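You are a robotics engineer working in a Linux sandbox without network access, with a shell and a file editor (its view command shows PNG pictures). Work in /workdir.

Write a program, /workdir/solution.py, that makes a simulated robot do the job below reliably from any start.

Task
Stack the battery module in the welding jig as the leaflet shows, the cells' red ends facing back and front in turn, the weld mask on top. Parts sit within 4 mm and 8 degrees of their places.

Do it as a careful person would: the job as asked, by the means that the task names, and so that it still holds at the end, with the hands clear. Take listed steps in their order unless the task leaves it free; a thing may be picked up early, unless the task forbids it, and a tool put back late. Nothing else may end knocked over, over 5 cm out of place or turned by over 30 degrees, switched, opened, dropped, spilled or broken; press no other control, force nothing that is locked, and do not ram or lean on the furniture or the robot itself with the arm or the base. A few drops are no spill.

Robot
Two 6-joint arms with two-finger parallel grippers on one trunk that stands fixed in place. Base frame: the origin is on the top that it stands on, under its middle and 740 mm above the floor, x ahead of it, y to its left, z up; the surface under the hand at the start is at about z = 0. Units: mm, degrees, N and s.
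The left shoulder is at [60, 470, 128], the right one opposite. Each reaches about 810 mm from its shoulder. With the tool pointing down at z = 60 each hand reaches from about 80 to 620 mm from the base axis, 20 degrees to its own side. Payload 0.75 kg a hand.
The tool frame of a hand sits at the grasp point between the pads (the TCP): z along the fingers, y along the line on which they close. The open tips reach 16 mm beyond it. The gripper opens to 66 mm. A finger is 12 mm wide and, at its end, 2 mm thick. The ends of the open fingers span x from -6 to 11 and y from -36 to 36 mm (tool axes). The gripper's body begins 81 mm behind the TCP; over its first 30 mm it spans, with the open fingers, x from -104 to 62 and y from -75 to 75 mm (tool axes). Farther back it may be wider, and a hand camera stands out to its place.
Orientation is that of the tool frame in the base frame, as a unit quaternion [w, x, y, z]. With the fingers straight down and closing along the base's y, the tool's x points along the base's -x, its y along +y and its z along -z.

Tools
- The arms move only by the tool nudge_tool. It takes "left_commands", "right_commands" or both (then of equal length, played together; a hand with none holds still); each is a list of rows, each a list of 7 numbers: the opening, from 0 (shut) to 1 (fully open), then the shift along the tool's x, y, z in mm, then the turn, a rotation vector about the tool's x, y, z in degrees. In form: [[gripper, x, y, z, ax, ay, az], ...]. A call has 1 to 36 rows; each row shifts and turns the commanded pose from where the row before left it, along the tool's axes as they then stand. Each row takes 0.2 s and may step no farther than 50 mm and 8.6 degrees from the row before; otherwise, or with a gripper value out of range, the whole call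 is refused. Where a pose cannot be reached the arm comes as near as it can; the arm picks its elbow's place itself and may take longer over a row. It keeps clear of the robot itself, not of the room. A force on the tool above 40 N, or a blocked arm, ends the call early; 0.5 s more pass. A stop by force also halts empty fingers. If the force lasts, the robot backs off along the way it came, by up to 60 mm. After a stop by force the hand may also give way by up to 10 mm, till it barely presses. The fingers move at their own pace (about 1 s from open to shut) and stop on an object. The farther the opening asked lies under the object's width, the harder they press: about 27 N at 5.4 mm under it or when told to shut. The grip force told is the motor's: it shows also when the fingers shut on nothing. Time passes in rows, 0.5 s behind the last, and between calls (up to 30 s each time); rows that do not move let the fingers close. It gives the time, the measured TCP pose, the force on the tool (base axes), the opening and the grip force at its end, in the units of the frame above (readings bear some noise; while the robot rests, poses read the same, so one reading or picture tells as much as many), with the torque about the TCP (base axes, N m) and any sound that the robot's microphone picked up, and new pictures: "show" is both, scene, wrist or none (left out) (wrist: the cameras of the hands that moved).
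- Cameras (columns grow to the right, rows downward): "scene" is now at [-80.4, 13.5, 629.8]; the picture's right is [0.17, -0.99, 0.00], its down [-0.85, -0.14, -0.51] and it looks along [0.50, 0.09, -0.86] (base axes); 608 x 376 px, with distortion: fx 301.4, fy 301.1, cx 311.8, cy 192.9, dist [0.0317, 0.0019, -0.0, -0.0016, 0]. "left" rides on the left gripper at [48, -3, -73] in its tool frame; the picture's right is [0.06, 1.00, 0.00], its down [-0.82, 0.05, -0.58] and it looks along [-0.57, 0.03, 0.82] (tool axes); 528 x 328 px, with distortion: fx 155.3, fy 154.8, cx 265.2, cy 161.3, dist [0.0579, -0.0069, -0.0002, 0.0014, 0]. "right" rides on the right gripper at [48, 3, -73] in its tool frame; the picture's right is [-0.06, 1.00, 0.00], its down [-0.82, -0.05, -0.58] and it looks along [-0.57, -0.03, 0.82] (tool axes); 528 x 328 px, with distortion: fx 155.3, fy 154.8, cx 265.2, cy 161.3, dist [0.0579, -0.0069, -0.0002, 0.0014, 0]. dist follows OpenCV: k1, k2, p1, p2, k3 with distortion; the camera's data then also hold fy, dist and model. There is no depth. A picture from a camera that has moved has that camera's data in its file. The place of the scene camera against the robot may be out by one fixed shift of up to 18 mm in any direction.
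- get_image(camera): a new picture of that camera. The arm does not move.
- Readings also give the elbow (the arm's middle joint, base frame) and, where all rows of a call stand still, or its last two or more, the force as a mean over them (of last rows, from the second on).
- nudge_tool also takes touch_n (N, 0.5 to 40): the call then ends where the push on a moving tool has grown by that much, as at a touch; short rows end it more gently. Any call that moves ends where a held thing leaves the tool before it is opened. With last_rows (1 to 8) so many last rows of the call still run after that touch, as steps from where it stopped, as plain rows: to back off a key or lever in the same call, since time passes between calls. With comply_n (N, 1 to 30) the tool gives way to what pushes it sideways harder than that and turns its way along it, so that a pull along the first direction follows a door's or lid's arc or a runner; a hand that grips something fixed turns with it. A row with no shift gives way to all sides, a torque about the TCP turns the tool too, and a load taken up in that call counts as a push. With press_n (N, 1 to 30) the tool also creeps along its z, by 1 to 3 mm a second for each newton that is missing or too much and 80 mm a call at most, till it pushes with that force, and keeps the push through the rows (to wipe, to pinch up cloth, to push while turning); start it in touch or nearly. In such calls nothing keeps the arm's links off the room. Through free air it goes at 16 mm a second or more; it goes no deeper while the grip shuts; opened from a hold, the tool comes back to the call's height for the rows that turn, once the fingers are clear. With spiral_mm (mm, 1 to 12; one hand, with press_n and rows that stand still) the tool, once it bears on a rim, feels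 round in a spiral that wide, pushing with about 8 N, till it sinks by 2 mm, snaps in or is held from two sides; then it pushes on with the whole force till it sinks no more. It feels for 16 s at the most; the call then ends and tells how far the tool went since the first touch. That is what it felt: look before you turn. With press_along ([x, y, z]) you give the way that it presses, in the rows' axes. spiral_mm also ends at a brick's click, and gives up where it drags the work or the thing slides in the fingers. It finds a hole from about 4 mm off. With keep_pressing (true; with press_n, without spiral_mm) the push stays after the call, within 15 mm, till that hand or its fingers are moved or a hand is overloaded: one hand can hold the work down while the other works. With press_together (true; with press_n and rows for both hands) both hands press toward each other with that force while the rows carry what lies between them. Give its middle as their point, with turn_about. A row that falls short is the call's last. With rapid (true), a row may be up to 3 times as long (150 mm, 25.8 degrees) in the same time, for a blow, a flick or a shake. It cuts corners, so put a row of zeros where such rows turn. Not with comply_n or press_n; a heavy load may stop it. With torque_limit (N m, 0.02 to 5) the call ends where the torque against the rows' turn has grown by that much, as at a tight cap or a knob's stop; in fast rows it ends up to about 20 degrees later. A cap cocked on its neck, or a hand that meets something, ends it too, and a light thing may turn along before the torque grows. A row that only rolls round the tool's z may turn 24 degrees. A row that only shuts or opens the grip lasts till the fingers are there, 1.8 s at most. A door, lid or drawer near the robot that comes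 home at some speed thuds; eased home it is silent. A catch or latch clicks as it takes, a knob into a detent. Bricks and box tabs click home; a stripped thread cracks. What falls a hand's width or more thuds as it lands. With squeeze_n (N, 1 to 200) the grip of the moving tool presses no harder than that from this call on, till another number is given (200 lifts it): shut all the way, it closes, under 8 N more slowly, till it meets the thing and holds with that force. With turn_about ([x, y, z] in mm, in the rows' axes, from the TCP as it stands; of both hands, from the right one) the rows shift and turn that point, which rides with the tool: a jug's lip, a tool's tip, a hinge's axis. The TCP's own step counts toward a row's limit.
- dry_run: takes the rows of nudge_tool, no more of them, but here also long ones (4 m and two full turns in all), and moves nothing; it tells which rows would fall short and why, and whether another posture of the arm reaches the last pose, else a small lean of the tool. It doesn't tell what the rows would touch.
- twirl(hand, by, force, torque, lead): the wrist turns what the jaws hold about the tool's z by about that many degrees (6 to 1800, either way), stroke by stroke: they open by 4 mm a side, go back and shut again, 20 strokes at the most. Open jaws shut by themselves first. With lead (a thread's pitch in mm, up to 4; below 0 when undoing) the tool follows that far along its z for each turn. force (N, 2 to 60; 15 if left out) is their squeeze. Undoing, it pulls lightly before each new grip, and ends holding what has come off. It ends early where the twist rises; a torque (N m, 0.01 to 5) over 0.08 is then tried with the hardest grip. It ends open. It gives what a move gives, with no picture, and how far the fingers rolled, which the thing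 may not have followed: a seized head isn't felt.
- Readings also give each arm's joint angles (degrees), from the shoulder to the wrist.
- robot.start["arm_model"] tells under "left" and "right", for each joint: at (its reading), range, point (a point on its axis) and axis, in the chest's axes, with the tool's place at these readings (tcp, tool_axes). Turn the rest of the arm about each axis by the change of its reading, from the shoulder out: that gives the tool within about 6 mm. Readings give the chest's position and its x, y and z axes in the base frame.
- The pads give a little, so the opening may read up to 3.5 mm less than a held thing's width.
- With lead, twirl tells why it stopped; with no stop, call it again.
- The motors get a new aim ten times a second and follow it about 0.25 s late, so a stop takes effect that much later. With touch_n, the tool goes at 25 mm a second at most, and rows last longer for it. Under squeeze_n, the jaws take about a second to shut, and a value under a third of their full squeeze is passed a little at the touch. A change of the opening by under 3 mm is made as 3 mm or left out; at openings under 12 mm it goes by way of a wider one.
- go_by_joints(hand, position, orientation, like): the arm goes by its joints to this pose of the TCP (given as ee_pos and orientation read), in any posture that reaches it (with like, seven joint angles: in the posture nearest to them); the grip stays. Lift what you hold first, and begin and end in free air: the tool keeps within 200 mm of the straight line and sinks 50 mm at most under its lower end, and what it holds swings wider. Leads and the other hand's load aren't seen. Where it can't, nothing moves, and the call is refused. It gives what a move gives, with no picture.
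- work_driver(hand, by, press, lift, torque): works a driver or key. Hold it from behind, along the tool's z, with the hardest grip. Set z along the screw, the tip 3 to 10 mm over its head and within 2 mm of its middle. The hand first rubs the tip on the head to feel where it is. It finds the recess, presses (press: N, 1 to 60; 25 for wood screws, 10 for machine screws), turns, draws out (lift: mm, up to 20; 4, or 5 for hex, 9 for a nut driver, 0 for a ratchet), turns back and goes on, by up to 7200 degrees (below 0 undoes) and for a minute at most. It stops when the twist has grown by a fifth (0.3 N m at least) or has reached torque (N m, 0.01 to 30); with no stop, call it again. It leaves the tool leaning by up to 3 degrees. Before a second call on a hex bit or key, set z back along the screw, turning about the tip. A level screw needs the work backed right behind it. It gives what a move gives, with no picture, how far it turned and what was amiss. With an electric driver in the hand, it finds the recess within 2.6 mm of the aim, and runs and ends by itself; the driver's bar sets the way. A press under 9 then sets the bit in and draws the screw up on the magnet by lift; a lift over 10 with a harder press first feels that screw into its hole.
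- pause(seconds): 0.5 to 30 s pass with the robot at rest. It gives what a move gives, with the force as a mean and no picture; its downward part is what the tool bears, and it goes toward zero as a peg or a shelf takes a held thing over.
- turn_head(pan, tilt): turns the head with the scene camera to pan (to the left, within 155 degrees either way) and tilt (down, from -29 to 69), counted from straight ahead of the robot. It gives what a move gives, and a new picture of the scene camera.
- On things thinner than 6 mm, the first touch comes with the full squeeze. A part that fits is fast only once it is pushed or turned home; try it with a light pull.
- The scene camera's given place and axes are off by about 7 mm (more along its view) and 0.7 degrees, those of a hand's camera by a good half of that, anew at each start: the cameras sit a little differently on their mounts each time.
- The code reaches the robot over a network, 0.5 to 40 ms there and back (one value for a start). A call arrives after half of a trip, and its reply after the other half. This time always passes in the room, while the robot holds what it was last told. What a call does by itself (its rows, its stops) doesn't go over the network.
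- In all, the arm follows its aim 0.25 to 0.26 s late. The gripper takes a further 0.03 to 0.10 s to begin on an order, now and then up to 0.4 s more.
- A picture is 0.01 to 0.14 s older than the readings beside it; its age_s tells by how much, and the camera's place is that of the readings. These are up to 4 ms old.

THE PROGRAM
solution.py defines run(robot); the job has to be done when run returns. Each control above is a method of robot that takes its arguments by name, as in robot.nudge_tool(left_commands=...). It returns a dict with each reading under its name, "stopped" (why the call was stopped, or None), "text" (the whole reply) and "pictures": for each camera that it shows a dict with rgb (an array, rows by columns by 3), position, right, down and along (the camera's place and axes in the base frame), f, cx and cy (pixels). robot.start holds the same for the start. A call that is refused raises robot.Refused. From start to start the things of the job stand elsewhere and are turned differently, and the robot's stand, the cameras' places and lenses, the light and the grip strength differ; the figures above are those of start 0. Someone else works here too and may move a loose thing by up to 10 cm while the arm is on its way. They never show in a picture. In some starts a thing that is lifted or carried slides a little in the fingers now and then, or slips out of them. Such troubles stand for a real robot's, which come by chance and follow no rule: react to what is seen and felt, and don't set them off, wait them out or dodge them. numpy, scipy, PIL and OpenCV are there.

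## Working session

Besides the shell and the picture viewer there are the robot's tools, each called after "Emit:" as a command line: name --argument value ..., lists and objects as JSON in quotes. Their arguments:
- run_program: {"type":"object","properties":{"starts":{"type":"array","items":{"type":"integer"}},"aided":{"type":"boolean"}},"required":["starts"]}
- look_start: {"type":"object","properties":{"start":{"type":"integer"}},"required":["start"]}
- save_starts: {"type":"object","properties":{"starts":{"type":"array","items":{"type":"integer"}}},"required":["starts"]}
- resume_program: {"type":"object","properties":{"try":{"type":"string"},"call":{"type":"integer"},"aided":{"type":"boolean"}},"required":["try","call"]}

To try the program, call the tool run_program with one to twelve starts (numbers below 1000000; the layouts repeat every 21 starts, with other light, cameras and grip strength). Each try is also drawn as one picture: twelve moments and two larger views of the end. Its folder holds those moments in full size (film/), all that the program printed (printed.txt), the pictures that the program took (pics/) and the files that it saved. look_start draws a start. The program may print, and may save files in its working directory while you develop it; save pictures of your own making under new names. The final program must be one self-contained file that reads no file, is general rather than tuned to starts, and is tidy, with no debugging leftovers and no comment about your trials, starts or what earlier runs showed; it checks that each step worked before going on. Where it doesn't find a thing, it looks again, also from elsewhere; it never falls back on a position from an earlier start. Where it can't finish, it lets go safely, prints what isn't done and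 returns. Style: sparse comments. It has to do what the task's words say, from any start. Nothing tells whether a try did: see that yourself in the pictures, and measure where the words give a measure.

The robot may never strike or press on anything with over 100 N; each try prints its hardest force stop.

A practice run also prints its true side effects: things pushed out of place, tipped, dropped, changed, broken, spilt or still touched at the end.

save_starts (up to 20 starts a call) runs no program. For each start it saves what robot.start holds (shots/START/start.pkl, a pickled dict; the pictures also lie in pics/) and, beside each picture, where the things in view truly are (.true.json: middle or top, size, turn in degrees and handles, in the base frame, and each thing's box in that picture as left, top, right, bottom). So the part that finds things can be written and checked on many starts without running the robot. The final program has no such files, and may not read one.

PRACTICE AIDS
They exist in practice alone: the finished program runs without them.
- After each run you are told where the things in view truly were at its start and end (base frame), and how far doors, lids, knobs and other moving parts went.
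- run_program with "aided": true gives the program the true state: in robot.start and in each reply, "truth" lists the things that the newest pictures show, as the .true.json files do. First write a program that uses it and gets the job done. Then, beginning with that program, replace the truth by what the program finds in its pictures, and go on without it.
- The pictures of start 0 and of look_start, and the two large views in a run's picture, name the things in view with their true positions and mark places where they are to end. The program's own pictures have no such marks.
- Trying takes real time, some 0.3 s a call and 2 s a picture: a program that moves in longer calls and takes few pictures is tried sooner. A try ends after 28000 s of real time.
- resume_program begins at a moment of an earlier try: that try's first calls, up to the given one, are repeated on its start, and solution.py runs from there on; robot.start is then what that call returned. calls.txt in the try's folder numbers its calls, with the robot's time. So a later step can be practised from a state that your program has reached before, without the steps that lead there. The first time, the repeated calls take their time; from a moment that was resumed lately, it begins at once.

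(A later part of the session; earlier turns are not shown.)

```bash
cd /workdir; cat src/f_arm.py src/h_rig.py
```

```text
# ---------------------------------------------------------------- arms and head

MOUNT = {'left': pose([48, -3, -72.5], rot([-28.0, -26.4, 83.63])), 'right': pose([48, 3, -73], rot([-26.85, -28.5, 90.22]))}
SLACK = spread([.5, .5, .6, .2, .2, .15])
OPEN = 66.0
BAND = np.array([.27, .75, .2, .1, .08, .28])
FINGER_OUTLINE = np.array([[10, 1.5, 15.9], [10, 0, 16.6], [-.2, -.6, 15], [-22.6, 5.5, -51.5], [-22, 70, -55],
                           [20, 70, -45], [21.5, 36, -35], [19.8, 23.4, -34.4]])


class Trouble(Exception):
    """A step did not go as planned."""


class Unreached(Trouble):
    """The arm stopped short of its goal without touching anything."""


class Missing(Trouble):
    def __init__(self, thing):
        super().__init__(f'the {thing.kind} is not where it should be')
        self.thing = thing


def finger_shape(width):
    s = Shape(2.0)
    for e in (-1, 1):
        for a, b, out, step in (((10, 1.5, 15.9), (18.4, 20.1, -26.8), (1, 0, 0), 2), ((8, -.1, 16.3), (1.8, -.4, 15.3), (0, 0, 1), 1),
                                ((.6, -.4, 16.1), (-20.3, 4.9, -44.8), (-1, 0, 0), 2), ((6.2, 7.4, -55.2), (17.9, 7.65, -55.1), (0, 0, 1), 1),
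                                ((12.4, 6.3, -43.9), (20.2, 7.3, -52.3), (-1, 0, 0), 1), ((8.5, 5.5, -29.9), (11.2, 5.9, -41.6), (-1, 0, 0), 1)):
            a, b = ((np.array(p) + [0, width / 2, 0]) * [1, e, 1] for p in (a, b))
            s.line(a, b, out, DARK, trim=1, step=step)
    return s.done()


def hand_balls(width):
    """Fingers, camera, body and wrist as balls (x, y, z, radius) in the tool's frame."""
    balls = [(x, e * (width / 2 + y), 16 - u, 0) for u in range(0, 53, 4) for e in (-1, 1)
             for x in np.linspace(-.335 * u, 10 + .195 * u, 3) for y in np.linspace(.09 * u, 2 + .43 * u, 2 + u // 20)]
    balls += [(x, e * (width / 2 + 17), z, 12) for x in (-12, 10) for z in (-48, -62, -76) for e in (-1, 1)]
    balls += [(52, y, -78, 16) for y in (-12, 12)]
    balls += [(x, y, z, 13) for x in np.linspace(-91, 49, 8) for y in np.linspace(-62, 62, 7) for z in (-94, -112)]
    balls += [(x, y, -135, 22) for x in (-18, 18) for y in (-85, -60, 60, 85)]
    return np.array(balls + [(0, 0, -150, 55), (0, 0, -205, 50)], float)


WIDE_HAND = hand_balls(OPEN)


class Arm:
    """An arm with its camera. Its poses are the readings, corrected by what the camera has shown."""

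    def __init__(self, robot, hand, belief):
        self.robot, self.hand, self.belief = robot, hand, belief
        self.chain = Chain(robot.start['arm_model'][hand], np.array(robot.start['chest position'], float))
        self.shoulder = self.chain.point[1]
        self.offset, self.flex, self.slack, self.mount = ((hand, k) for k in ('offset', 'flex', 'slack', 'mount'))
        belief.set(self.mount, MOUNT[hand], spread([2.5, 2.5, 4, .3, .3, .3]))
        belief.set(self.offset, np.zeros(6), spread([1, 1, 1.3, 2.2, 2, 2.2]))
        belief.set(self.flex, np.array([0, 0, 0, .3, .4, .4]), spread([0, .04, .08, .3, .3, .3]))
        belief.set(self.slack, np.zeros(6), SLACK)
        self.read(robot.start)
        self.pictured, self.opening, self.parked, self.touching = self.q, OPEN, False, False
        self.held = self.grip = None
        # A sliding joint trails its command by its band of friction, on the side it came from.
        self.band, self.side, self.command = BAND.copy(), np.zeros(6), self.q

    def read(self, reply):
        w, x, y, z = reply[self.hand + '_orientation']
        T = pose(reply[self.hand + '_ee_pos'], Rotation.from_quat([x, y, z, w]).as_matrix())
        q = np.array(reply[self.hand + '_joint angles'], float)[JOINTS]
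        T[:3, :3] = rigid(T[:3, :3] + self.chain.fk(q)[:3, :3])
        fine = self.chain.solve(T, q)
        self.q = q if fine is None else fine
        self.width = reply[self.hand + '_gripper_width']

    def error(self, q):
        return self.belief[self.offset] + self.belief[self.flex] * self.chain.torque(q)

    def tool(self, q=None):
        q = self.q if q is None else q
        return self.chain.fk(q + self.error(q)) @ twist(self.belief[self.slack])

    def joints_for(self, T, near=None):
        q = self.chain.ik(T @ inv(twist(self.belief[self.slack])), near)
        if q is not None:
            q = q - self.error(q - self.belief[self.offset])
            return q if (q > self.chain.low - 1).all() and (q < self.chain.high + 1).all() and q[2] > 13 else None

    def view(self, pic):
        view = View(pic)
        view.call = len(CALLS)  #dev
        view.source, view.q, view.width, view.mount = self, self.q, self.width, self.belief[self.mount]
        way = untwist(inv(self.chain.fk(self.pictured)) @ self.chain.fk(self.q))
        self.belief.fade(self.slack, np.exp(-norm(way[:3]) / 250 - norm(way[3:]) / 90 - .01), SLACK)
        self.pictured = self.q
        for e in (-1, 1):
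            X = (FINGER_OUTLINE + [0, self.width / 2, 0]) * [1, e, 1]
            X = np.concatenate([np.linspace(a, b, 12) for a, b in zip(X, np.roll(X, -1, 0))])
            uv = view.project(apply(inv(view.mount), X))
            cv2.fillPoly(view.hidden, [np.round(uv).astype(np.int32)], 1)
        view.hidden = cv2.dilate(view.hidden, np.ones((5, 5)))
        view.hidden[int(view.c[1] + .3 * view.f[1]):] = 1
        view.T = self.camera(view)[0]
        return view

    def camera(self, view):
        """The camera's pose, and how it hangs on the estimated errors."""
        J = self.chain.jacobian(view.q + self.error(view.q))[1]
        A = adjoint(inv(self.belief[self.mount]))
        return self.tool(view.q) @ self.belief[self.mount], [
            (self.offset, A @ J), (self.flex, A @ J * self.chain.torque(view.q)), (self.slack, A), (self.mount, np.eye(6))]

    def rows(self, commands):
        poses = [self.chain.fk(q) for q in (self.command, *commands)]
        return [[self.opening / OPEN, *map(float, untwist(inv(a) @ b))] for a, b in zip(poses, poses[1:])]

    def refused(self, joints):
        """Which of these joint positions the robot would stop short of."""
        rows = self.rows([*np.linspace(self.command, joints[0], 5)[1:], *joints])
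        try:
            short = re.search(r'fall short: row ([\d, ]+)', self.robot.dry_run(**{self.hand + '_commands': rows})['text'])
        except self.robot.Refused:
            short = None
        return np.isin(np.arange(len(joints)) + 5, [int(n) for n in re.findall(r'\d+', short[1])] if short else [])

    def send(self, commands, **options):
        parts = [int(max(norm(row[1:4]) / 45, norm(row[4:]) / 7.8)) + 2 for row in self.rows(commands)]
        commands = [q for a, b, n in zip((self.command, *commands), commands, parts) for q in np.linspace(a, b, n)[1:]]
        rows = self.rows(commands)
        for i in range(0, len(rows), 36):
            try:
                reply = self.robot.nudge_tool(**{self.hand + '_commands': rows[i:i + 36]}, **options)
            except self.robot.Refused as refusal:
                raise Trouble(f'a move was refused: {refusal}')
            self.read(reply)
            self.command = commands[min(i + 36, len(rows)) - 1]
            note_arm(self)  #dev
            why = reply['stopped'] or next((key for key in reply if 'out of reach' in key), None)
            if why:
                self.command, self.side, self.touching = self.q, np.zeros(6), False
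                raise (Trouble if reply['stopped'] else Unreached)(f'the {self.hand} arm stopped: {why}')
        return reply

    def look(self):
        return self.view(self.send([self.command], show='wrist')['pictures'][self.hand])

    def set_opening(self, opening):
        self.opening = opening
        self.send([self.command] * 2)

    def aim(self):
        return self.command - self.side * self.band

    def follow(self, path):
        """Moves through joint positions, a row for each, leading each joint by its friction."""
        commands, last = [], self.aim()
        for q in path:
            moved = np.abs(q - last) > .04
            self.side, last = np.where(moved, np.sign(q - last), self.side), np.where(moved, q, last)
            commands.append(q + self.side * self.band)
        self.send(commands)

    def rebase(self):
        """In free air, what lies between command and arm is sag; moves then count from where the arm is."""
        if not self.touching:
            self.command = self.q + self.side * self.band

    def travel(self, nodes, speed=30.0):
        """Moves through the nodes at up to `speed` mm a row, starting and ending gently."""
        self.rebase()
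        fine = [self.aim()]
        for q in nodes:
            fine += list(np.linspace(fine[-1], q, int(np.abs(q - fine[-1]).max() / 2) + 2)[1:])
        fine, poses = np.array(fine), [self.chain.fk(q) for q in fine]
        steps = np.array([untwist(inv(a) @ b) for a, b in zip(poses, poses[1:])])
        rows = np.r_[0, np.cumsum(np.maximum(norm(steps[:, :3], 1) / speed, norm(steps[:, 3:], 1) / (.2 * speed)) + 1e-9)]
        pace = np.ones(1)
        while pace.sum() < rows[-1]:
            k = np.arange(len(pace) + 1)
            pace = np.minimum(1, np.minimum(.3 + .35 * k, .15 + .3 * k[::-1]))
        at = np.cumsum(pace) / pace.sum() * rows[-1]
        self.follow(np.array([np.interp(at, rows, column) for column in fine.T]).T)

    def line(self, start, goal):
        """Joint positions along the straight line between two poses."""
        shift, turn = goal[:3, 3] - start[:3, 3], rotvec(goal[:3, :3] @ start[:3, :3].T)
        nodes = [self.q]
        for s in np.linspace(0, 1, int(norm(shift) / 8 + norm(turn) / 4) + 2)[1:]:
            nodes.append(self.joints_for(pose(start[:3, 3] + s * shift, rot(s * turn) @ start[:3, :3]), nodes[-1]))
            if nodes[-1] is None:
                raise Unreached('a pose is out of reach')
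        return nodes[1:]

    def move(self, goal, speed=14.0):
        self.travel(self.line(self.tool(self.aim() if self.touching else self.q), goal), speed)

    def rise(self, height):
        """Goes straight up, or as far as the arm reaches; returns how far."""
        here = self.tool()
        for h in np.arange(height, 1, -3):
            if self.joints_for(raised(here, h), self.q) is not None:
                with contextlib.suppress(Unreached):
                    self.move(raised(here, h), 8)
                break
        return self.tool()[2, 3] - here[2, 3]

    def miss(self, goal, point):
        here = self.tool()
        return np.r_[apply(goal, point) - apply(here, point), rotvec(goal[:3, :3] @ here[:3, :3].T)]

    def effect(self, point):
        """How the joints shift a point of the tool and turn it, in the base's axes."""
        T, J = self.chain.jacobian(self.q + self.error(self.q))
        return np.kron(np.eye(2), T[:3, :3]) @ adjoint(pose(-np.asarray(point))) @ J

    def settle(self, goal, point=TIPS, across=.6, height=1.2, turn=.7, tries=8):
        """Brings a point of the tool to its place in the goal pose, always coming down on it with the shoulder."""
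        limit = np.array([across, across, height, turn, turn, turn])
        self.rebase()
        for attempt in range(tries):
            miss, J = self.miss(goal, point) / limit, self.effect(point) / limit[:, None]
            note('    try', attempt, miss * limit)  #dev
            if np.abs(miss).max() < 1:
                return True
            best = np.inf
            for used in ([1, 2, 4], [0, 1, 2, 4], [1, 2, 4, 5], [0, 1, 2, 4, 5], [0, 1, 2, 3, 4, 5], [0], [5], [0, 5], [0, 3, 5]):
                dq = np.zeros(6)
                dq[used] = np.linalg.lstsq(J[:, used], miss, rcond=None)[0]
                cost = (np.maximum(np.abs(miss - J @ dq) - .5, 0) ** 2).sum() + .03 * len(used) + .1 * (3 in used)
                if cost < best:
                    best, step = cost, dq * (.7 if attempt else 1)
            before, side, aim = self.q, self.side, self.aim() + step
            hop = np.array([0, .55, 0, 0, 0, 0]) if step[1] and step[1] < .4 else 0
            self.follow([aim - hop] * 2 + [aim - hop / 2, aim] if np.any(hop) else np.linspace(self.aim(), aim, 3)[1:])
            self.band += .15 * (step - self.q + before) * self.side * (self.side * side < 0) * [1, 1, 0, 0, 0, 1]
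            self.band = np.clip(self.band, .5 * BAND, 1.5 * BAND)
        return np.abs(self.miss(goal, point) / limit).max() < 1

    def plunge(self, depth, point):
        """A short, quick move straight down, with no joint turning back."""
        J = self.effect(point)
        step = np.linalg.solve(J, [0, 0, -depth, 0, 0, 0])
        least = .035 * depth
        if step[1] < least:
            step[:] = 0
            step[1] = least
            step[[2, 4]] = np.linalg.lstsq(J[:3, [2, 4]], [0, 0, -depth] - least * J[:3, 1], rcond=None)[0]
        self.touching = True
        self.follow([self.aim() + step])

    def relax(self):
        """Takes the command back to where the arm is, so that it presses on nothing."""
        self.side, self.touching = np.zeros(6), False
        self.send(np.linspace(self.command, self.q, 4)[1:])


class Head:
    def __init__(self, robot, belief):
        self.robot, self.belief = robot, belief

    def look(self, pan=0.0, tilt=58.0):
        view = View(self.robot.turn_head(pan=pan, tilt=tilt)['pictures']['scene'])
        self.belief.set(self, view.T, spread([10, 10, 12, .6, .6, .6]))
        view.source = self
        view.call = len(CALLS)  #dev
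        return view

    def camera(self, view):
        return self.belief[self], [(self, np.eye(6))]


# ---------------------------------------------------------------- moving about and finding things

class Rig:
    """The robot in its surroundings."""

    def __init__(self, robot):
        self.robot = robot
        self.world = World(robot)
        self.belief, self.arms = self.world.belief, self.world.arms
        self.body, self.tested = Room(self.world), {}
        self.jig, self.todo = None, []

    def cramped(self, arm, q):
        return q[2] > 136 or self.body.clearance(arm.chain.fk(q), WIDE_HAND, floor=False) < 35

    def barred(self, arm, joints):
        """Which of these joint positions the robot would refuse as too near its own body."""
        return arm.refused(joints) if any(self.cramped(arm, q) for q in joints) else np.zeros(len(joints), bool)

    def squeeze(self, arm, tool, rise):
        """The cost of how near the robot's own body is on the way down to a pose of the tool."""
        key = (arm.hand, *np.round(tool[:3, 3] / 3), *np.round(tool[:3, :2].ravel() * 20), rise // 3)
        if key not in self.tested:
            self.clear_for(arm)
            way = min((np.r_[body - tool[:2, 3], 0] for body in (0, arm.shoulder[:2])), key=norm)
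            joints = [arm.joints_for(pose(nearer * way / norm(way)) @ raised(tool, h)) for nearer in (2, 8) for h in (rise, rise / 2, 0)]
            joints = list(itertools.takewhile(lambda q: q is not None, joints))
            free = np.argmax([*arm.refused(joints), True]) if joints else 0
            self.tested[key] = 1 if free == 6 else 6 if free >= 3 else np.inf
        return self.tested[key]

    def balls(self, arm):
        if arm.held:
            return np.r_[hand_balls(arm.width), shape_balls(arm.held.shape, self.belief[arm.held])]
        return hand_balls(max(arm.width, arm.opening))

    def drive(self, arm, T):
        q = arm.joints_for(T)
        if q is None:
            raise Trouble('a pose is out of reach')
        arm.travel(route(arm, q, Room(self.world), self.balls(arm), lambda joints: self.barred(arm, joints)))

    def park(self, arm):
        if not arm.parked:
            self.drive(arm, pose([330, arm.shoulder[1], 320], rot([0, -10, 0]) @ DOWN))
            arm.parked = True

    def clear_for(self, arm):
        for other in self.arms:
            if other is not arm:
                self.park(other)

    def go(self, arm, T):
        self.clear_for(arm)
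        arm.parked = False
        self.drive(arm, T)

    def vantage(self, arm, point, heading, slant, distances, margin=35):
        """A pose in free air from which the hand's camera sees the point, or None."""
        room, balls, turn = Room(self.world), self.balls(arm), rot([0, 0, heading])
        for distance in distances:
            for lean in (slant - 10, slant - 20, slant):
                T = pose(point + turn @ rot([0, -slant, 0]) @ [0, 0, distance], turn @ rot([0, -lean, 0]) @ DOWN)
                T = T @ pose(-MOUNT[arm.hand][:3, 3])
                q = arm.joints_for(T)
                if q is not None and q[2] > 25 and room.clearance(T, balls) > margin and not self.cramped(arm, q):
                    return T

    def overview(self, pan=0.0, tilt=58.0):
        for arm in self.arms:
            self.park(arm)
        view = self.world.head.look(pan, tilt)
        if self.jig:
            self.world.see(view, self.jig, .25)
        return view

    def close_view(self, point, distances):
        """A hand's picture of a point on the table, or None."""
        around = apply(pose(point), [(x, y, 3) for x in (-20, 20) for y in (-20, 20)])
        ways = []
        for arm in (a for a in self.arms if not a.held):
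            way = point[:2] - arm.shoulder[:2]
            for turn in (0, 45, -45, 90, -90, 140, -140):
                for slant in (0, -15, 15, 30, 45):
                    T = self.vantage(arm, point, np.degrees(np.arctan2(way[1], way[0])) + turn, slant, distances, 25)
                    if T is not None:
                        eye = apply(T, MOUNT[arm.hand][:3, 3])
                        hidden = sum(blocked(apply(inv(B), eye), apply(inv(B), around), t.shape.boxes).sum()
                                     for t in self.world.known() for B in [self.world.where(t)])
                        ways.append((norm(eye - point) + 60 * hidden + abs(turn) / 6 + abs(slant) / 2 + norm(way) / 20, arm, T))
                if ways and min(w[0] for w in ways) < distances[0] + 45:
                    break
        if not ways:
            return None
        _, arm, T = min(ways, key=lambda w: w[0])
        self.go(arm, T)
        return arm.look()

    def landmark(self, kind, xs, ys, sigmas):
        """Finds a thing by its outline with the head, from any of these rough places; returns it and the picture."""
        for pan, tilt in ((0, 58), (10, 50), (-10, 66), (-10, 45)):
            view = self.overview(pan, tilt)
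            guesses = [inv(view.T) @ pose([x, y, 0]) for x in xs for y in ys]
            fit = hunt(view, SHAPES[kind], guesses, spread([13, 13, 4, .5, .5, sigmas[5]]))
            note(kind, fit.score, fit.seen, untwist(view.T @ fit.T))  #dev
            if fit and fit.score > .33:
                thing = self.world.add(kind, flat(view.T @ fit.T, 0), sigmas)
                self.world.see(view, thing, .25)
                return thing, view
        raise Trouble(f'the {kind} was not found')

    def survey(self):
        world = self.world
        for arm in self.arms:
            world.see_fingers(arm.view(self.robot.start['pictures'][arm.hand]))
        across = range(-120, 121, 60)
        self.jig, _ = self.landmark('jig', range(140, 321, 60), across, [15, 15, .3, .05, .05, 2.5])
        self.landmark('leaflet', range(380, 621, 60), across, [15, 15, 2, .3, .3, 3])
        table, view = self.landmark('table', range(560, 861, 60), across, [15, 15, 2, .2, .2, 1.5])
        x, y = self.belief[table][:2, 3]
        world.area = (-60, x - 25, y - TABLE_HALF + 22, y + TABLE_HALF - 22)
        for kind in ('tray', 'rack', 'carrier', 'mask'):
            thing = world.add(kind)
            if thing.shape.holds:
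                part, spots, z = thing.shape.holds
                for x, y in spots:
                    world.add(part, pose([x, y, z]), [1.2, 1.2, .5, .7, .7, 1.5], thing)
            score, T = sweep(view, thing.shape.marks, world.area, range(0, thing.shape.period, 4))[0]
            note('sweep', kind, score, untwist(T))  #dev
            if score > .25:
                world.locate(thing, T, ROUGH)
                world.see(view, thing, .3)
        for kind in ('link',) * 4 + LINKS:
            world.add(kind)
        for arm in self.arms:
            self.calibrate(arm)
        self.search([t for t in world.things if t.lost and t.kind not in LINKS])
        self.search([t for t in world.things if t.lost], limit=3)

    def calibrate(self, arm):
        """Learns the errors of an arm's joints from views of the jig."""
        side, seen = np.sign(arm.shoulder[1]), 0
        for heading, slant in ((-80, 38), (-140, 28), (-60, 12), (0, 35), (60, 5)):
            point = apply(self.belief[self.jig], [0, side * 50, 50])
            T = self.vantage(arm, point, side * heading, slant, (250, 280, 310))
            if T is not None:
                self.go(arm, T)
                seen += self.world.see(arm.look(), self.jig)
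        note('offsets', arm.hand, seen, self.belief[arm.offset], untwist(self.belief[self.jig]))  #dev
        if not seen:
            raise Trouble(f'the {arm.hand} hand does not see the jig')

    def views(self, near):
        """Pictures to search in: of the place `near`, from the head, then from the hands all over the table."""
        if near is not None:
            yield self.close_view(np.r_[near[:2], 0], (240, 280))
        yield self.overview()
        jig = self.belief[self.jig][:2, 3]
        behind = [self.world.where(t)[:2, 3] * (1 + 130 / norm(self.world.where(t)[:2, 3])) for t in self.world.known() if t.shape.holds]
        for point in [jig + [125, 70], jig + [125, -70], *behind, *((x, y) for y in (-480, -240, 0, 240, 480) for x in (520, 300, 80))]:
            if Room(self.world).clearance(pose([*point, 10]), np.zeros((1, 4)), floor=False) > 0:
                yield self.close_view(np.r_[point, 0], (230, 270, 320))
        yield self.overview(15, 50)
        yield self.overview(-15, 50)

    def search(self, things, near=None, limit=None):
        """Looks till these things are all known."""
        world, tried = self.world, []
        views = itertools.islice(self.views(near), limit)
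        while any(t.lost for t in things):
            view = next(views, False)
            if view is False:
                return
            kinds = {t.kind: t for t in things if t.lost and view}
            leads = [(score, kind, T) for kind, t in kinds.items() for score, T in world.leads(view, t, count=7 if kind == 'link' else 2)]
            note('leads', *(f'{k} {s:.2f} {T[:2, 3]}' for s, k, T in leads if s > .1))  #dev
            for score, kind, T in sorted(leads, key=lambda lead: -lead[0]):
                thing = next((t for t in things if t.lost and t.kind == kind), None)
                taken = [world.where(t)[:2, 3] for t in world.known() if t.kind in LINKS] + [p for k, p in tried if k == kind]
                if thing and score > .22 and all(norm(T[:2, 3] - p) > 25 for p in taken):
                    tried.append((kind, T[:2, 3]))
                    self.inspect(thing, T)

    def inspect(self, thing, T):
        view = self.close_view(T[:3, 3], (150, 180, 210, 250) if thing.kind in LINKS else (240, 280, 320))
        x, y = T[:2, 3]
        leads = self.world.leads(view, thing, (x - 40, x + 40, y - 40, y + 40), 2) if view else ()
        return any(score > .15 and self.world.confirm(view, thing, T) for score, T in leads)
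```

```bash
cd /workdir; cat src/g_world.py; cat src/b_shape.py
```

```text
# ---------------------------------------------------------------- what is where

NOISE = spread([.15, .15, .25, .1, .1, .08])
SURE = np.zeros((6, 6))
ROUGH = [8, 8, .5, .2, .2, 4]
LINKS = ('link', 'black link', 'red link')


def swung(angle, pads=PADS):
    return pads @ pose(R=rot([0, angle, 0])) @ inv(pads)


def shifted(view, near, pads):
    """The fit of a held thing that has moved down, along the pads or round them, if that explains the picture much better."""
    moves = [(down, 0, 0) for down in range(-6, 19, 4)] + [(0, along, 0) for along in (-6, -3, 3, 6)]
    moves += [(down, 0, swing) for down in (-5, 0) for swing in (-15, -10, -5, 5, 10, 15)]
    if near.score < near.shape.need:
        moves += itertools.product(range(-8, 29, 4), range(-12, 13, 3), range(-18, 19, 6))
    ahead = pads[:3, 0] * [1, 1, 0]
    guesses = [near.guess @ swung(swing, pads) @ pose(along * ahead - [0, 0, down]) for down, along, swing in moves]
    fit = hunt(view, near.shape, guesses, near.prior + spread([.7, .2, 1.3, .3, 1.5, .3], pads), near.others, Fit.evidence)
    gain = .15 if near.shape in [SHAPES[kind] for kind in LINKS] else .04
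    if fit and fit.score > max(near.score + gain, .4) and fit.evidence() > near.evidence() + .07 * near.seen:
        return fit


class Thing:
    """Its pose is kept in the frame of the arm that holds it, else of the base it rests in, else of the robot."""

    def __init__(self, kind, base=None):
        self.kind, self.shape = kind, SHAPES[kind]
        self.holder, self.base, self.place, self.haunts, self.failed = None, base, None, [], []
        self.lost = self.done = False


class World:
    def __init__(self, robot):
        self.belief = Belief()
        self.arms = [Arm(robot, hand, self.belief) for hand in ('left', 'right')]
        self.head = Head(robot, self.belief)
        self.things, self.area = [], None
        self.add('stand', np.eye(4), np.zeros(6))

    def add(self, kind, T=None, sigmas=ROUGH, base=None):
        thing = Thing(kind, base)
        self.things.append(thing)
        self.locate(thing, np.eye(4) if T is None else T, sigmas, base)
        thing.lost = T is None
        return thing

    def locate(self, thing, T, sigmas, base=None):
        thing.base, thing.lost = base, False
        self.belief.set(thing, T, spread(sigmas))

    def known(self):
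        return [t for t in self.things if not t.lost and not (t.base and t.base.lost)]

    def where(self, thing):
        T = self.belief[thing]
        return thing.holder.tool() @ T if thing.holder else self.belief[thing.base] @ T if thing.base else T

    def in_the_way(self, view, thing, T):
        """The other things that may hide a thing at pose T in the camera's frame, in that frame."""
        def extent(shape, pose_):
            X = apply(pose_, shape.corners.reshape(-1, 3))
            return (X[:, :2] / np.maximum(X[:, 2:], 1)).min(0), (X[:, :2] / np.maximum(X[:, 2:], 1)).max(0)
        low, high = extent(thing.shape, T)
        found = []
        for other in self.things:
            if other is not thing and other.kind != 'table' and other.holder in (None, view.source) and (other in self.known() or other.base is thing):
                To = T @ self.belief[other] if other.base is thing else inv(view.T) @ self.where(other)
                a, b = extent(other.shape, To)
                if (a < high + .1).all() and (b > low - .1).all():
                    found.append((other.shape, To))
        return found

    def match(self, view, thing, doubt=SURE, shape=None):
        """The fit of a thing where it is expected, with some added doubt."""
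        belief, source = self.belief, view.source
        C, terms = (belief[source.mount], [(source.mount, np.eye(6))]) if thing.holder else source.camera(view)
        T = inv(C) @ (belief[thing] if thing.holder else self.where(thing))
        terms = [(key, -adjoint(inv(T)) @ block) for key, block in terms] + [(thing, np.eye(6))]
        H = belief.matrix(terms + ([(thing.base, adjoint(inv(belief[thing])))] if thing.base else []))
        others = () if shape else self.in_the_way(view, thing, T)
        return H, Fit(view, shape or thing.shape, T, H @ belief.cov @ H.T + doubt + NOISE, others)

    def see(self, view, thing, need=None, doubt=SURE, shape=None):
        """Whether the thing is where it is expected; if so, all estimates learn from it."""
        H, fit = self.match(view, thing, doubt, shape)
        note_fit(view, thing, fit)  #dev
        if fit.score < (need or thing.shape.need) or fit.seen < 8:
            return False
        self.belief.loosen(thing, doubt)
        self.belief.update(H, fit.prior, untwist(inv(fit.guess) @ fit.T), fit.cov)
        view.T = view.source.camera(view)[0]
        return True

    def see_either(self, view, thing, doubt, wide):
        """The same, but with the wide doubt where that explains the picture much better."""
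        near, far = (self.match(view, thing, d)[1] for d in (doubt, wide))
        return self.see(view, thing, doubt=wide if far.evidence() > near.evidence() + .07 * near.seen else doubt)

    def see_held(self, view, thing):
        """Sees how a thing sits in the fingers, allowing that it has slid or swung round the pads."""
        pads = inv(self.belief[thing]) @ PADS
        steady = spread([.3, .05, .3, .05, .4, .1], pads)
        near = self.match(view, thing, steady)[1]
        far = shifted(view, near, pads)
        if far:
            note('  shifted', thing.kind, near.score, far.score, untwist(inv(pads) @ inv(near.guess) @ far.T @ pads))  #dev
            T = view.mount @ far.T
            self.belief.set(thing, T, spread([1, .4, 1, .6, 1.2, .6], inv(T) @ PADS))
        return self.see(view, thing, thing.shape.need - .07, steady)

    def see_fingers(self, view):
        fingers = Thing('stand')
        fingers.holder = view.source
        self.belief.set(fingers, np.eye(4), np.zeros((6, 6)))
        hidden, view.hidden = view.hidden, np.zeros_like(view.hidden)
        found = self.see(view, fingers, .4, shape=finger_shape(view.width))
        view.hidden = hidden
        return found

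    def uncovered(self, view, grow=2):
        """Where the picture shows none of the things that are known."""
        cover = np.zeros((view.h, view.w), np.uint8)
        for thing in (t for t in self.known() if t.kind != 'table'):
            for box in apply(inv(view.T) @ self.where(thing), thing.shape.corners):
                X = np.concatenate([np.linspace(box[a], box[a | bit], 8) for a in range(8) for bit in (1, 2, 4) if not a & bit])
                X = X[X[:, 2] > 10]
                if len(X) > 2:
                    cv2.fillConvexPoly(cover, cv2.convexHull(np.round(view.project(X)).astype(np.int32)), 1)
        return 1 - np.maximum(cv2.dilate(cover, np.ones((2 * grow + 1,) * 2)), view.hidden).astype(np.float32)

    def marks(self, thing):
        """The coloured marks of a thing; of a holder, with the parts that are still in it."""
        inside = [self.belief[t][:2, 3] for t in self.things if t.base is thing]
        return [m for m in thing.shape.marks if not thing.shape.holds or m[2] <= thing.shape.top
                or any(abs(m[1] - y) < 16 and abs(m[0] - x) < 45 for x, y in inside)]

    def leads(self, view, thing, area=None, count=1):
        """Where on the table the picture suggests a lost thing, with scores."""
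        yaws = range(0, thing.shape.period, 15 if thing.kind in LINKS else 4)
        return sweep(view, self.marks(thing), area or self.area, yaws, self.uncovered(view), count)

    def confirm(self, view, thing, T):
        """Takes a lost thing as found if a hand's picture shows its edges and colours near pose T."""
        turns = (-24, -12, 0, 12, 24) if thing.kind in LINKS else (0,)
        guesses = [inv(view.T) @ T @ pose(yaw=turn) for turn in turns]
        fit = hunt(view, thing.shape, guesses, spread([4, 4, 1.5, .5, .5, 4]), self.in_the_way(view, thing, guesses[len(turns) // 2]))
        if fit is None:
            return False
        T = flat(view.T @ fit.T, 0)
        note('  confirm', thing.kind, fit.score, fit.seen, likeness(view, self.marks(thing), T), untwist(T))  #dev
        if fit.score < .42 or fit.seen < 55 or likeness(view, self.marks(thing), T) < .35:
            return False
        self.locate(thing, T, [2, 2, .5, .3, .3, 2])
        thing.lost = not self.see(view, thing, .36)
        return not thing.lost


class Room:
    """The boxes that a hand and its load must keep clear of."""

    def __init__(self, world, without=()):
        things = [t for t in world.known() if not t.holder and t not in without]
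        frames = np.array([world.where(t) @ pose(box.mean(0)) for t in things for box in t.shape.boxes])
        self.half = np.concatenate([t.shape.boxes[:, 1] - t.shape.boxes[:, 0] for t in things]) / 2
        self.centre, self.axes, self.size = frames[:, :3, 3], frames[:, :3, :3], norm(self.half, 1)

    def clearance(self, T, balls, floor=True):
        X = apply(T, balls[:, :3])
        low, high = X.min(0) - 45, X.max(0) + 45
        near = norm(self.centre - np.clip(self.centre, low, high), 1) < self.size
        gap = (X[:, 2] - balls[:, 3]).min() if floor else 40.0
        if near.any():
            axes = self.axes[near].transpose(2, 0, 1)
            local = (axes @ X.T - (axes * self.centre[near]).sum(2, keepdims=True)).astype(np.float32)
            d = np.abs(local) - self.half[near].T[:, :, None].astype(np.float32)
            gap = min(gap, (np.sqrt((np.maximum(d, 0) ** 2).sum(0)) + np.minimum(d.max(0), 0) - balls[:, 3]).min())
        return min(gap, 40.0)


def shape_balls(shape, T=np.eye(4)):
    """Points all over a shape at pose T."""
    X = [np.stack(np.meshgrid(*(np.linspace(a, b, int((b - a) / 12) + 2) for a, b in box.T)), -1).reshape(-1, 3) for box in shape.boxes]
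    X = apply(T, np.concatenate(X))
    return np.c_[X, np.zeros(len(X))]


def route(arm, goal, room, balls, barred):
    """A short way in joint space from the arm's place to the goal that keeps well clear of everything."""
    error = arm.error(goal)

    def gap(q):
        return room.clearance(arm.chain.fk(q + error), balls)

    nodes, least = [arm.q, goal], min(7, gap(arm.q) - 1.5, gap(goal) - 1.5)
    for q in (arm.q, goal):
        T = arm.tool(q)
        inward = np.r_[arm.shoulder[:2] - T[:2, 3], 0]
        shifts = [(0, 0, z) for z in (40, 90, 150)] + [(x, 0, z) for x in (-90, 90) for z in (10, 70)]
        shifts += [inward / norm(inward) * r + [0, 0, z] for r, z in ((40, 40), (70, 0), (70, 90), (140, 60), (140, 140), (-70, 90))]
        nodes += [n for n in (arm.joints_for(pose(s) @ T, q) for s in shifts) if n is not None]
        nodes.append(np.array([q[0], -5, 74, 0, 111, q[5]]))
    random = np.random.default_rng(0)

    def freedom(q):
        return gap(q) + .1 * arm.chain.fk(q)[2, 3]

    def climb(q):
        """Small random steps out of a narrow place."""
        for step in random.normal(size=(250, 6)) * [3, 3, 4, 2, 4, 4]:
            if arm.chain.allows(q + step) and min(gap(q + step), gap(q + step / 2)) > least and freedom(q + step) > freedom(q):
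                q = q + step
                yield q

    for _ in range(3):
        way = shortest(nodes, [arm.chain.fk(q)[:3, 3] for q in nodes], gap, least, barred)
        if way:
            return way
        nodes += [*list(climb(arm.q))[:40:2], *list(climb(goal))[:40:2]]
    raise Trouble('there is no clear way')


def shortest(nodes, places, gap, least, barred):
    """The cheapest way from the first node to the second, with a toll on narrow gaps."""
    def length(i, j):
        return max(norm(places[i] - places[j]), 2.5 * np.abs(nodes[i] - nodes[j]).max())

    def toll(i, j):
        n, total = int(length(i, j) / 12) + 1, 0.0
        for k in sorted(range(1, n + 1), key=lambda k: (k * .618) % 1):
            room = gap(nodes[i] + (nodes[j] - nodes[i]) * k / n)
            if room < least:
                return np.inf
            total += max(0, 30 - room) ** 2 / 6
        return np.inf if barred(np.linspace(nodes[i], nodes[j], min(n, 30) + 1)[1:]).any() else total

    queue, came = [(0.0, 0.0, 0, 0, True)], {}
    while queue:
        guess, cost, i, j, checked = heapq.heappop(queue)
        if j in came or guess == np.inf:
            continue
        if not checked:
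            extra = toll(i, j)
            heapq.heappush(queue, (guess + extra, cost + extra, i, j, True))
            continue
        came[j] = i
        if j == 1:
            way = [1]
            while came[way[-1]]:
                way.append(came[way[-1]])
            return [nodes[k] for k in reversed(way)]
        for k in set(range(len(nodes))) - set(came):
            c = cost + length(j, k) + 15
            heapq.heappush(queue, (c + length(k, 1), c, j, k, False))


# ---------------------------------------------------------------- shapes

ANY, BRIGHT, DARK, WARM, RED = range(5)
CHANNEL = np.array([[0, 0, 0], [.4, .4, .2], [-.4, -.4, -.2], [.7, .4, -1.1], [1.2, -1.2, 0]], np.float32)


class Shape:
    """A rigid model: edge samples and coloured marks to look for, and solid boxes that hide and block."""

    def __init__(self, step=3.0):
        self.step = step
        self.rows, self.solids, self.marks = [], [], []

    def count(self, n):
        return int(n) + 2

    def line(self, a, b, out=(0, 0, 0), kind=ANY, trim=1.5, step=None, weight=1.0, bevel=0.0):
        a, b = np.array(a, float), np.array(b, float)
        length = norm(b - a)
        t = (b - a) / length
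        trim = min(trim, length / 3)
        for s in np.linspace(trim, length - trim, self.count((length - 2 * trim) / (step or self.step))):
            self.rows.append([*(a + s * t), *t, *out, kind, weight, bevel])

    def ring(self, x, y, z, r, kind=ANY, hole=False, n=14, weight=1.0):
        side = -1 if hole else 1
        for a in (np.arange(n) + .5) * 2 * np.pi / n:
            c, s = np.cos(a), np.sin(a)
            self.rows.append([x + r * c, y + r * s, z, -s, c, 0, side * c, side * s, 0, kind, weight, 0])

    def rect(self, x0, x1, y0, y1, z, kind=ANY, up=0, **kw):
        for x, o in ((x0, -1), (x1, 1)):
            self.line((x, y0, z), (x, y1, z), (o, 0, up), kind, **kw)
        for y, o in ((y0, -1), (y1, 1)):
            self.line((x0, y, z), (x1, y, z), (0, o, up), kind, **kw)

    def rod(self, x, y, z0, z1, r, kind=ANY):
        for z in np.linspace(z0, z1, self.count((z1 - z0) / self.step)):
            for side in (-r, r):
                self.rows.append([x, y, z, 0, 0, 1, 0, 0, 0, kind, 1, side])

    def solid(self, x0, x1, y0, y1, z0, z1):
        self.solids.append([[min(x0, x1), min(y0, y1), z0], [max(x0, x1), max(y0, y1), z1]])

    def block(self, x0, x1, y0, y1, z0, z1, kind=ANY, foot=False, **kw):
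        (x0, x1), (y0, y1) = sorted((x0, x1)), sorted((y0, y1))
        self.solid(x0, x1, y0, y1, z0, z1)
        self.rect(x0, x1, y0, y1, z1, kind, 1, **kw)
        if foot:
            self.rect(x0, x1, y0, y1, z0, kind, -1, **kw)
        if z1 - z0 > 8:
            for x, ox in ((x0, -1), (x1, 1)):
                for y, oy in ((y0, -1), (y1, 1)):
                    self.line((x, y, z0), (x, y, z1), (ox, oy, 0), kind, **kw)

    def mark(self, xs, ys, z, tint, weight):
        """Points that show this tint (or, with a weight below 0, do not)."""
        self.marks += [(x, y, z, tint, weight / (len(xs) * len(ys))) for x in xs for y in ys]

    def done(self, period=360, grips=(), holds=None, hollow=False, need=.42):
        r = np.array(self.rows, float).reshape(-1, 12)
        self.point, self.along, self.out = r[:, :3], r[:, 3:6], r[:, 6:9]
        self.kind, self.weight, self.radius = r[:, 9].astype(int), r[:, 10], r[:, 11]
        self.boxes = np.array(self.solids, float).reshape(-1, 2, 3)
        self.corners = np.stack([self.boxes[:, list(c), [0, 1, 2]] for c in np.ndindex(2, 2, 2)], 1)
        x, y, self.top = self.boxes[:, 1].max(0, initial=0)
        self.foot = np.array([(a, b, 0) for a in (-x, x) for b in (-y, y)])
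        self.period, self.grips, self.holds, self.hollow, self.need = period, grips, holds, hollow, need
        return self


def blocked(eye, X, boxes, grow=-0.25):
    """Which of the sight lines from eye to X pass through one of the boxes."""
    if not len(boxes) or not len(X):
        return np.zeros(len(X), bool)
    d = X - eye
    k = (1 / np.where(np.abs(d) < 1e-6, 1e-6, d))[:, None]
    a, b = (boxes[:, 0] - grow - eye) * k, (boxes[:, 1] + grow - eye) * k
    near, far = np.minimum(a, b).max(2), np.maximum(a, b).min(2)
    return ((near < far) & (far > 0) & (near < 1)).any(1)
```

```bash
cd /workdir; cat src/d_models.py
```

```text
# ---------------------------------------------------------------- the things of the job
# Each is modelled as it lies in the jig: x to the back, y to the left, z up from its underside.

PITCH, PIN_Y, STUD_X = 32.3, 113.05, 18.0
FLOOR, WALL_TOP, POST_TOP, PIN_TOP = 12.0, 70.6, 120.0, 160.0
TABLE_HALF = 605.0
BAYS = PITCH * np.arange(2.5, -3, -1)
SLOTS = PITCH * np.arange(2, -3, -1)
TRAY_SPOTS = [(x, y) for x in (-52, 52) for y in (-62, 0, 62)]
RACK_SPOTS = [(0, y) for y in (-72, -36, 0, 36, 72)]
DOWN = np.diag([-1.0, 1, -1])
TIPS = np.array([5, 0, 16.0])
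PADS = pose(TIPS - [0, 0, 4])


class Grip:
    """A way to hold a shape: the tool's pose T in its frame, and the fingers' openings.

    A skew grip, for tight spots, comes in rolled and turned, at the pose `approach`, and lets the closing fingers turn the part."""

    def __init__(self, T, cost, thick, gap, release, roll=0, yaw=0):
        tips = pose(apply(T, TIPS))
        self.T, self.approach = T, tips @ pose(R=rot([0, 0, yaw]) @ T[:3, :3] @ rot([roll, 0, 0])) @ pose(-TIPS)
        self.skew = np.hypot(roll, yaw)
        self.cost, self.rise = cost + abs(roll) / 3 + abs(yaw) / 6, 12 if self.skew else 30
        self.thick, self.least, self.gap, self.release = thick, max(thick - 4.5, .6), gap, release


def grips(closing, tips, leans, spots=(0,), cost=0, **details):
    return [Grip(pose([0, spot, tips + 5 * abs(np.sin(lean * RAD))], rot([0, 0, closing + flip]) @ rot([0, -lean, 0]) @ DOWN) @ pose(-TIPS),
                 cost + abs(lean) / 8 + abs(spot) / 20, **details) for lean in leans for flip in (0, 180) for spot in spots]


def link_grips():
    along, across = dict(thick=10, gap=24, release=16), dict(thick=14.8, gap=26, release=20, cost=4)
    ways = grips(0, 5, range(-30, 31, 10), **along) + grips(90, 7, range(-30, 31, 10), **across)
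    for roll, yaw in itertools.product(range(-21, 22, 7), range(-30, 31, 10)):
        if roll or yaw:
            skew = dict(leans=range(-35, 56, 5), roll=roll, yaw=yaw)
            ways += grips(0, 5 + abs(roll) / 6, **along, **skew) + grips(90, 7 + abs(roll) / 22, **across, **skew)
    return sorted(ways, key=lambda grip: grip.cost)


LINK_GRIPS = link_grips()


def jig_shape():
    s = Shape()
    inner, slot, groove, post = 28.9, 2.25, 33.8, 96.3
    s.block(-54.4, 54.4, -150, 150, 0, FLOOR, step=5, bevel=.8)
    for e in (-1, 1):
        s.block(-40, 40, e * post, e * 125.5, FLOOR, POST_TOP, step=4, bevel=.8)
        s.rod(0, e * PIN_Y, POST_TOP + 3, PIN_TOP - 7, 3.95, DARK)
        s.solid(-2.8, 2.8, e * PIN_Y - 2.8, e * PIN_Y + 2.8, POST_TOP, PIN_TOP)
        s.line((e * 40, -post, WALL_TOP), (e * 40, post, WALL_TOP), (e, 0, 1), step=4)
        s.solid(e * groove, e * 40, -post, post, FLOOR, WALL_TOP)
        s.line((-inner, e * post, FLOOR), (inner, e * post, FLOOR), (0, e, 0), BRIGHT, step=4)
        for y0, y1 in zip([*(SLOTS + slot), -post], [post, *(SLOTS - slot)]):
            s.solid(e * inner, e * 40, y0, y1, FLOOR, WALL_TOP)
            s.line((e * inner, y0, WALL_TOP), (e * inner, y1, WALL_TOP), (-e, 0, 1))
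        for y in SLOTS:
            for o in (-1, 1):
                a = (e * inner, y + o * slot, WALL_TOP)
                s.line(a, (e * groove, *a[1:]), (0, -o, 0), BRIGHT, trim=1.2)
                s.line(a, (*a[:2], FLOOR + 8), (0, -o, 0), BRIGHT, step=5)
            s.line((e * groove, y - slot, WALL_TOP), (e * groove, y + slot, WALL_TOP), (-e, 0, 0), BRIGHT)
    return s.done()


def plate_shape():
    s = Shape(2.5)
    s.solid(-33, 33, -1.5, 1.5, 0, 102)
    for e in (-1, 1):
        for o in (-1, 1):
            s.line((e * 33, o * 1.5, 0), (e * 33, o * 1.5, 102), (e, o, 0), bevel=.5)
            s.line((-33, o * 1.5, 51 + 51 * e), (33, o * 1.5, 51 + 51 * e), (0, o, e), bevel=.5)
            s.line((e * 33, -.3, 51 + 51 * o), (e * 33, .3, 51 + 51 * o), (e, 0, o), WARM if o < 0 else ANY, weight=6)
    s.mark((-27, -10, 10, 27), [0], 99, 'yellow', .6)
    s.mark((-25, 0, 25), [0], 55, 'yellow', .4)
    s.mark((-42, 42), [0], 102, 'yellow', -.3)
    s.mark((-20, 20), (-9, 9), 102, 'yellow', -.3)
    openings = dict(leans=(0, 10, 20, -10), thick=3, gap=20, release=13)
    return s.done(period=180, need=.36, grips=grips(0, 69, **openings) + grips(0, 80, cost=3, **openings))


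def cell_shape():
    s = Shape()
    s.block(-28, 28, -13.8, 13.8, 0, 108.6, foot=True, bevel=2, trim=3)
    s.rect(10, 26.1, -11.75, 11.75, 108.8, RED)
    for x in (-STUD_X, STUD_X):
        s.ring(x, 0, 113.2, 6.6, BRIGHT, n=18)
        s.solid(x - 2.2, x + 2.2, -2.2, 2.2, 108, 120)
    s.ring(0, 0, 109, 4.1, BRIGHT, n=10)
    s.mark((12, 24), (-10, 10), 108, 'red', .6)
    s.mark((-24, -12), (-10, 10), 108, 'dark', .25)
    s.mark((-STUD_X, 0), [0], 110, 'dark', -.25)
    s.mark((-20, 20), [0], 30, 'blue', .3)
    openings = dict(leans=(0, 10, 18), spots=(-1.5, 1.5), thick=56, gap=66, release=66)
    return s.done(grips=[g for tips, cost in ((77, 0), (83, 2), (90, 4)) for g in grips(90, tips, cost=cost, **openings)])


def carrier_shape():
    s = Shape()
    s.solid(-30, 30, -124.6, 124.6, 0, 3)
    s.rect(-30, 30, -124.6, 124.6, 3, WARM, step=5)
    s.block(-5.1, 5.1, -102, 102, 3, 12.8, step=6)
    for e in (-1, 1):
        s.ring(0, e * PIN_Y, 3, 4.2, WARM, True, 10)
        s.ring(-STUD_X, e * PIN_Y, 4, 6.7, WARM, True, 12)
        s.block(8.5, 28.1, e * 103.7, e * 122.5, 3, 7.6, DARK if e > 0 else RED)
        s.mark((14, 22), (e * 109, e * 117), 7, 'dark' if e > 0 else 'red', .15)
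        for y in BAYS:
            s.ring(e * STUD_X, y, 3, 8.25, WARM, True)
    for k, y in enumerate(SLOTS):
        e = 1 if k % 2 else -1
        s.block(e * 5.1, e * 29.3, y - 1.1, y + 1.1, 3, 9.2)
    s.mark((-22, 0, 22), (-97, *SLOTS, 97), 4, 'orange', .7)
    s.mark((-39, 39), np.linspace(-110, 110, 6), 3, 'orange', -.5)
    s.mark((-15, 15), (-134, 134), 3, 'orange', -.3)
    return s.done(grips=grips(90, 5.5, (0, 10, 20, 28, -10, -20), (-14, 14), thick=10.2, gap=24, release=16.5))


def mask_shape():
    s = Shape()
    s.solid(-29.2, 29.2, -124.6, 124.6, 16.4, 20.4)
    s.rect(-29.2, 29.2, -124.6, 124.6, 20.4, WARM, step=5)
    s.block(-6.7, 6.7, -29.5, 29.5, 20.4, 43.5, DARK, bevel=2)
    for e in (-1, 1):
        s.ring(0, e * PIN_Y, 20.4, 3.9, WARM, True, 10)
        s.solid(e * 12, e * 24, -87, 87, 0, 16.4)
        for y in BAYS:
            s.ring(e * STUD_X, y, 20.4, 4.05, WARM, True, 10)
    s.mark((-22, 0, 22), (-117, -97, -65, 65, 97, 117), 20.4, 'yellow', .8)
    s.mark([0], (-20, 0, 20), 40, 'dark', .2)
    s.mark((-39, 39), np.linspace(-110, 110, 6), 20.4, 'yellow', -.5)
    s.mark((-15, 15), (-134, 134), 20.4, 'yellow', -.3)
    return s.done(period=180, need=.38, grips=grips(90, 26, (0, 10, 20, 28, -10, -20), (0, -12, 12), thick=13.4, gap=36, release=26))


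def link_shape(knob=None):
    s = Shape(1.5)
    s.solid(-7.4, 7.4, -24, 24, 0, 2)
    s.rect(-7.4, 7.4, -24, 24, 1.8, trim=1)
    s.block(-7.4, 7.4, -5, 5, 2, 15, {'dark': DARK, 'red': RED, None: ANY}[knob], trim=1, bevel=.5)
    for e in (-1, 1):
        s.ring(0, e * PITCH / 2, 1.8, 4.25, hole=True)
    if knob:
        s.mark((-5, 5), (-21, -11, 11, 21), 2, 'orange', .7)
        s.mark((-3, 3), [0], 12, knob, .5)
        s.mark((-22, 22), (-16, 16), 2, 'orange', -.8)
        s.mark([0], (-36, 36), 2, 'orange', -.4)
    else:
        s.mark((-4, 4), (-19, -10, 10, 19), 2, 'busy', .7)
        s.mark((-4, 4), [0], 10, 'busy', .3)
        s.mark((-26, 26), (-20, 0, 20), 2, 'busy', -.5)
        s.mark((-6, 6), (-50, -38, 38, 50), 2, 'busy', -.7)
        s.mark([0], (-10, 0, 10), 4, 'orange', -1)
    return s.done(period=180, need=.3, grips=LINK_GRIPS)


def tray_shape():
    s = Shape(5)
    s.block(-92, 92, -92, 92, 0, 20, DARK, foot=True, bevel=1)
    s.mark((-85, 0, 85), (-85, 85), 18, 'dark', .3)
    s.mark((-102, 102), (-70, 0, 70), 10, 'dark', -.2)
    s.mark((-70, 0, 70), (-102, 102), 10, 'dark', -.2)
    for x, y in TRAY_SPOTS:
        s.mark((x - 18, x + 18), [y], 45, 'blue', .08)
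        s.mark((x + 13, x + 23), (y - 9, y + 9), 113, 'red', .1)
    return s.done(holds=('cell', TRAY_SPOTS, 5))


def rack_shape():
    s = Shape(4)
    s.block(-40, 40, -92, 92, 0, 30, DARK, foot=True, bevel=.5)
    s.mark((-36, 36), (-86, -54, -18, 18, 54, 86), 12, 'dark', .3)
    s.mark((-50, 50), (-70, 0, 70), 5, 'dark', -.2)
    s.mark((-25, 25), (-102, 102), 5, 'dark', -.2)
    for x, y in RACK_SPOTS:
        s.mark((-28, 0, 28), [y], 103, 'yellow', .1)
        s.mark((-28, 28), [y], 40, 'yellow', .06)
        s.mark((-42, 42), [y], 112, 'yellow', -.05)
    return s.done(period=180, holds=('plate', RACK_SPOTS, 6))


def leaflet_shape():
    s = Shape(10)
    s.line((0, -211.5, 5), (0, 211.5, 5), (-1, 0, 0), BRIGHT)
    s.line((151.5, -211.5, 266), (151.5, 211.5, 266), (0, 0, 1), BRIGHT)
    for e in (-1, 1):
        s.line((0, e * 211.5, 5), (151.5, e * 211.5, 266), (0, e, 0), BRIGHT)
    for z in range(0, 280, 20):
        s.solid(.577 * z - 4, 220, -220, 220, z, z + 20)
    return s.done(hollow=True)


def table_shape():
    """The table from the middle of its back edge, with the wall behind it and limits to both sides."""
    s = Shape(12)
    s.solid(-15, 200, -900, 900, 0, 900)
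    for e in (-1, 1):
        s.line((0, e * 260, 0), (0, e * 590, 0), (1, 0, 0), BRIGHT)
        s.line((0, e * TABLE_HALF, 0), (-380, e * TABLE_HALF, 0), (0, e, 0), BRIGHT)
        s.solid(-900, 0, e * (TABLE_HALF + 130), e * 900, 0, 900)
    return s.done(hollow=True)


def stand_shape():
    s = Shape()
    drums = [(0, 0, 49, 38), (0, 0, 32, 100)] + [(60, y, r, z) for y in (-470, 470) for r, z in ((110, 12), (66, 80), (50, 160))]
    for x, y, r, z in drums:
        for a, b in ((r, .42 * r), (.42 * r, r), (.76 * r, .76 * r)):
            s.solid(x - a, x + a, y - b, y + b, 0, z)
    for z in range(100, 500, 80):
        s.solid(-.2 * z - 10, 36 - .2 * z, -18, 18, z, z + 80)
    for y in (-470, 470):
        s.solid(-150, 60, y - 55, y + 55, 0, 80)
    return s.done()


SHAPES = {'jig': jig_shape(), 'plate': plate_shape(), 'cell': cell_shape(), 'carrier': carrier_shape(), 'mask': mask_shape(),
          'link': link_shape(), 'black link': link_shape('dark'), 'red link': link_shape('red'),
          'tray': tray_shape(), 'rack': rack_shape(), 'leaflet': leaflet_shape(), 'table': table_shape(), 'stand': stand_shape()}
```

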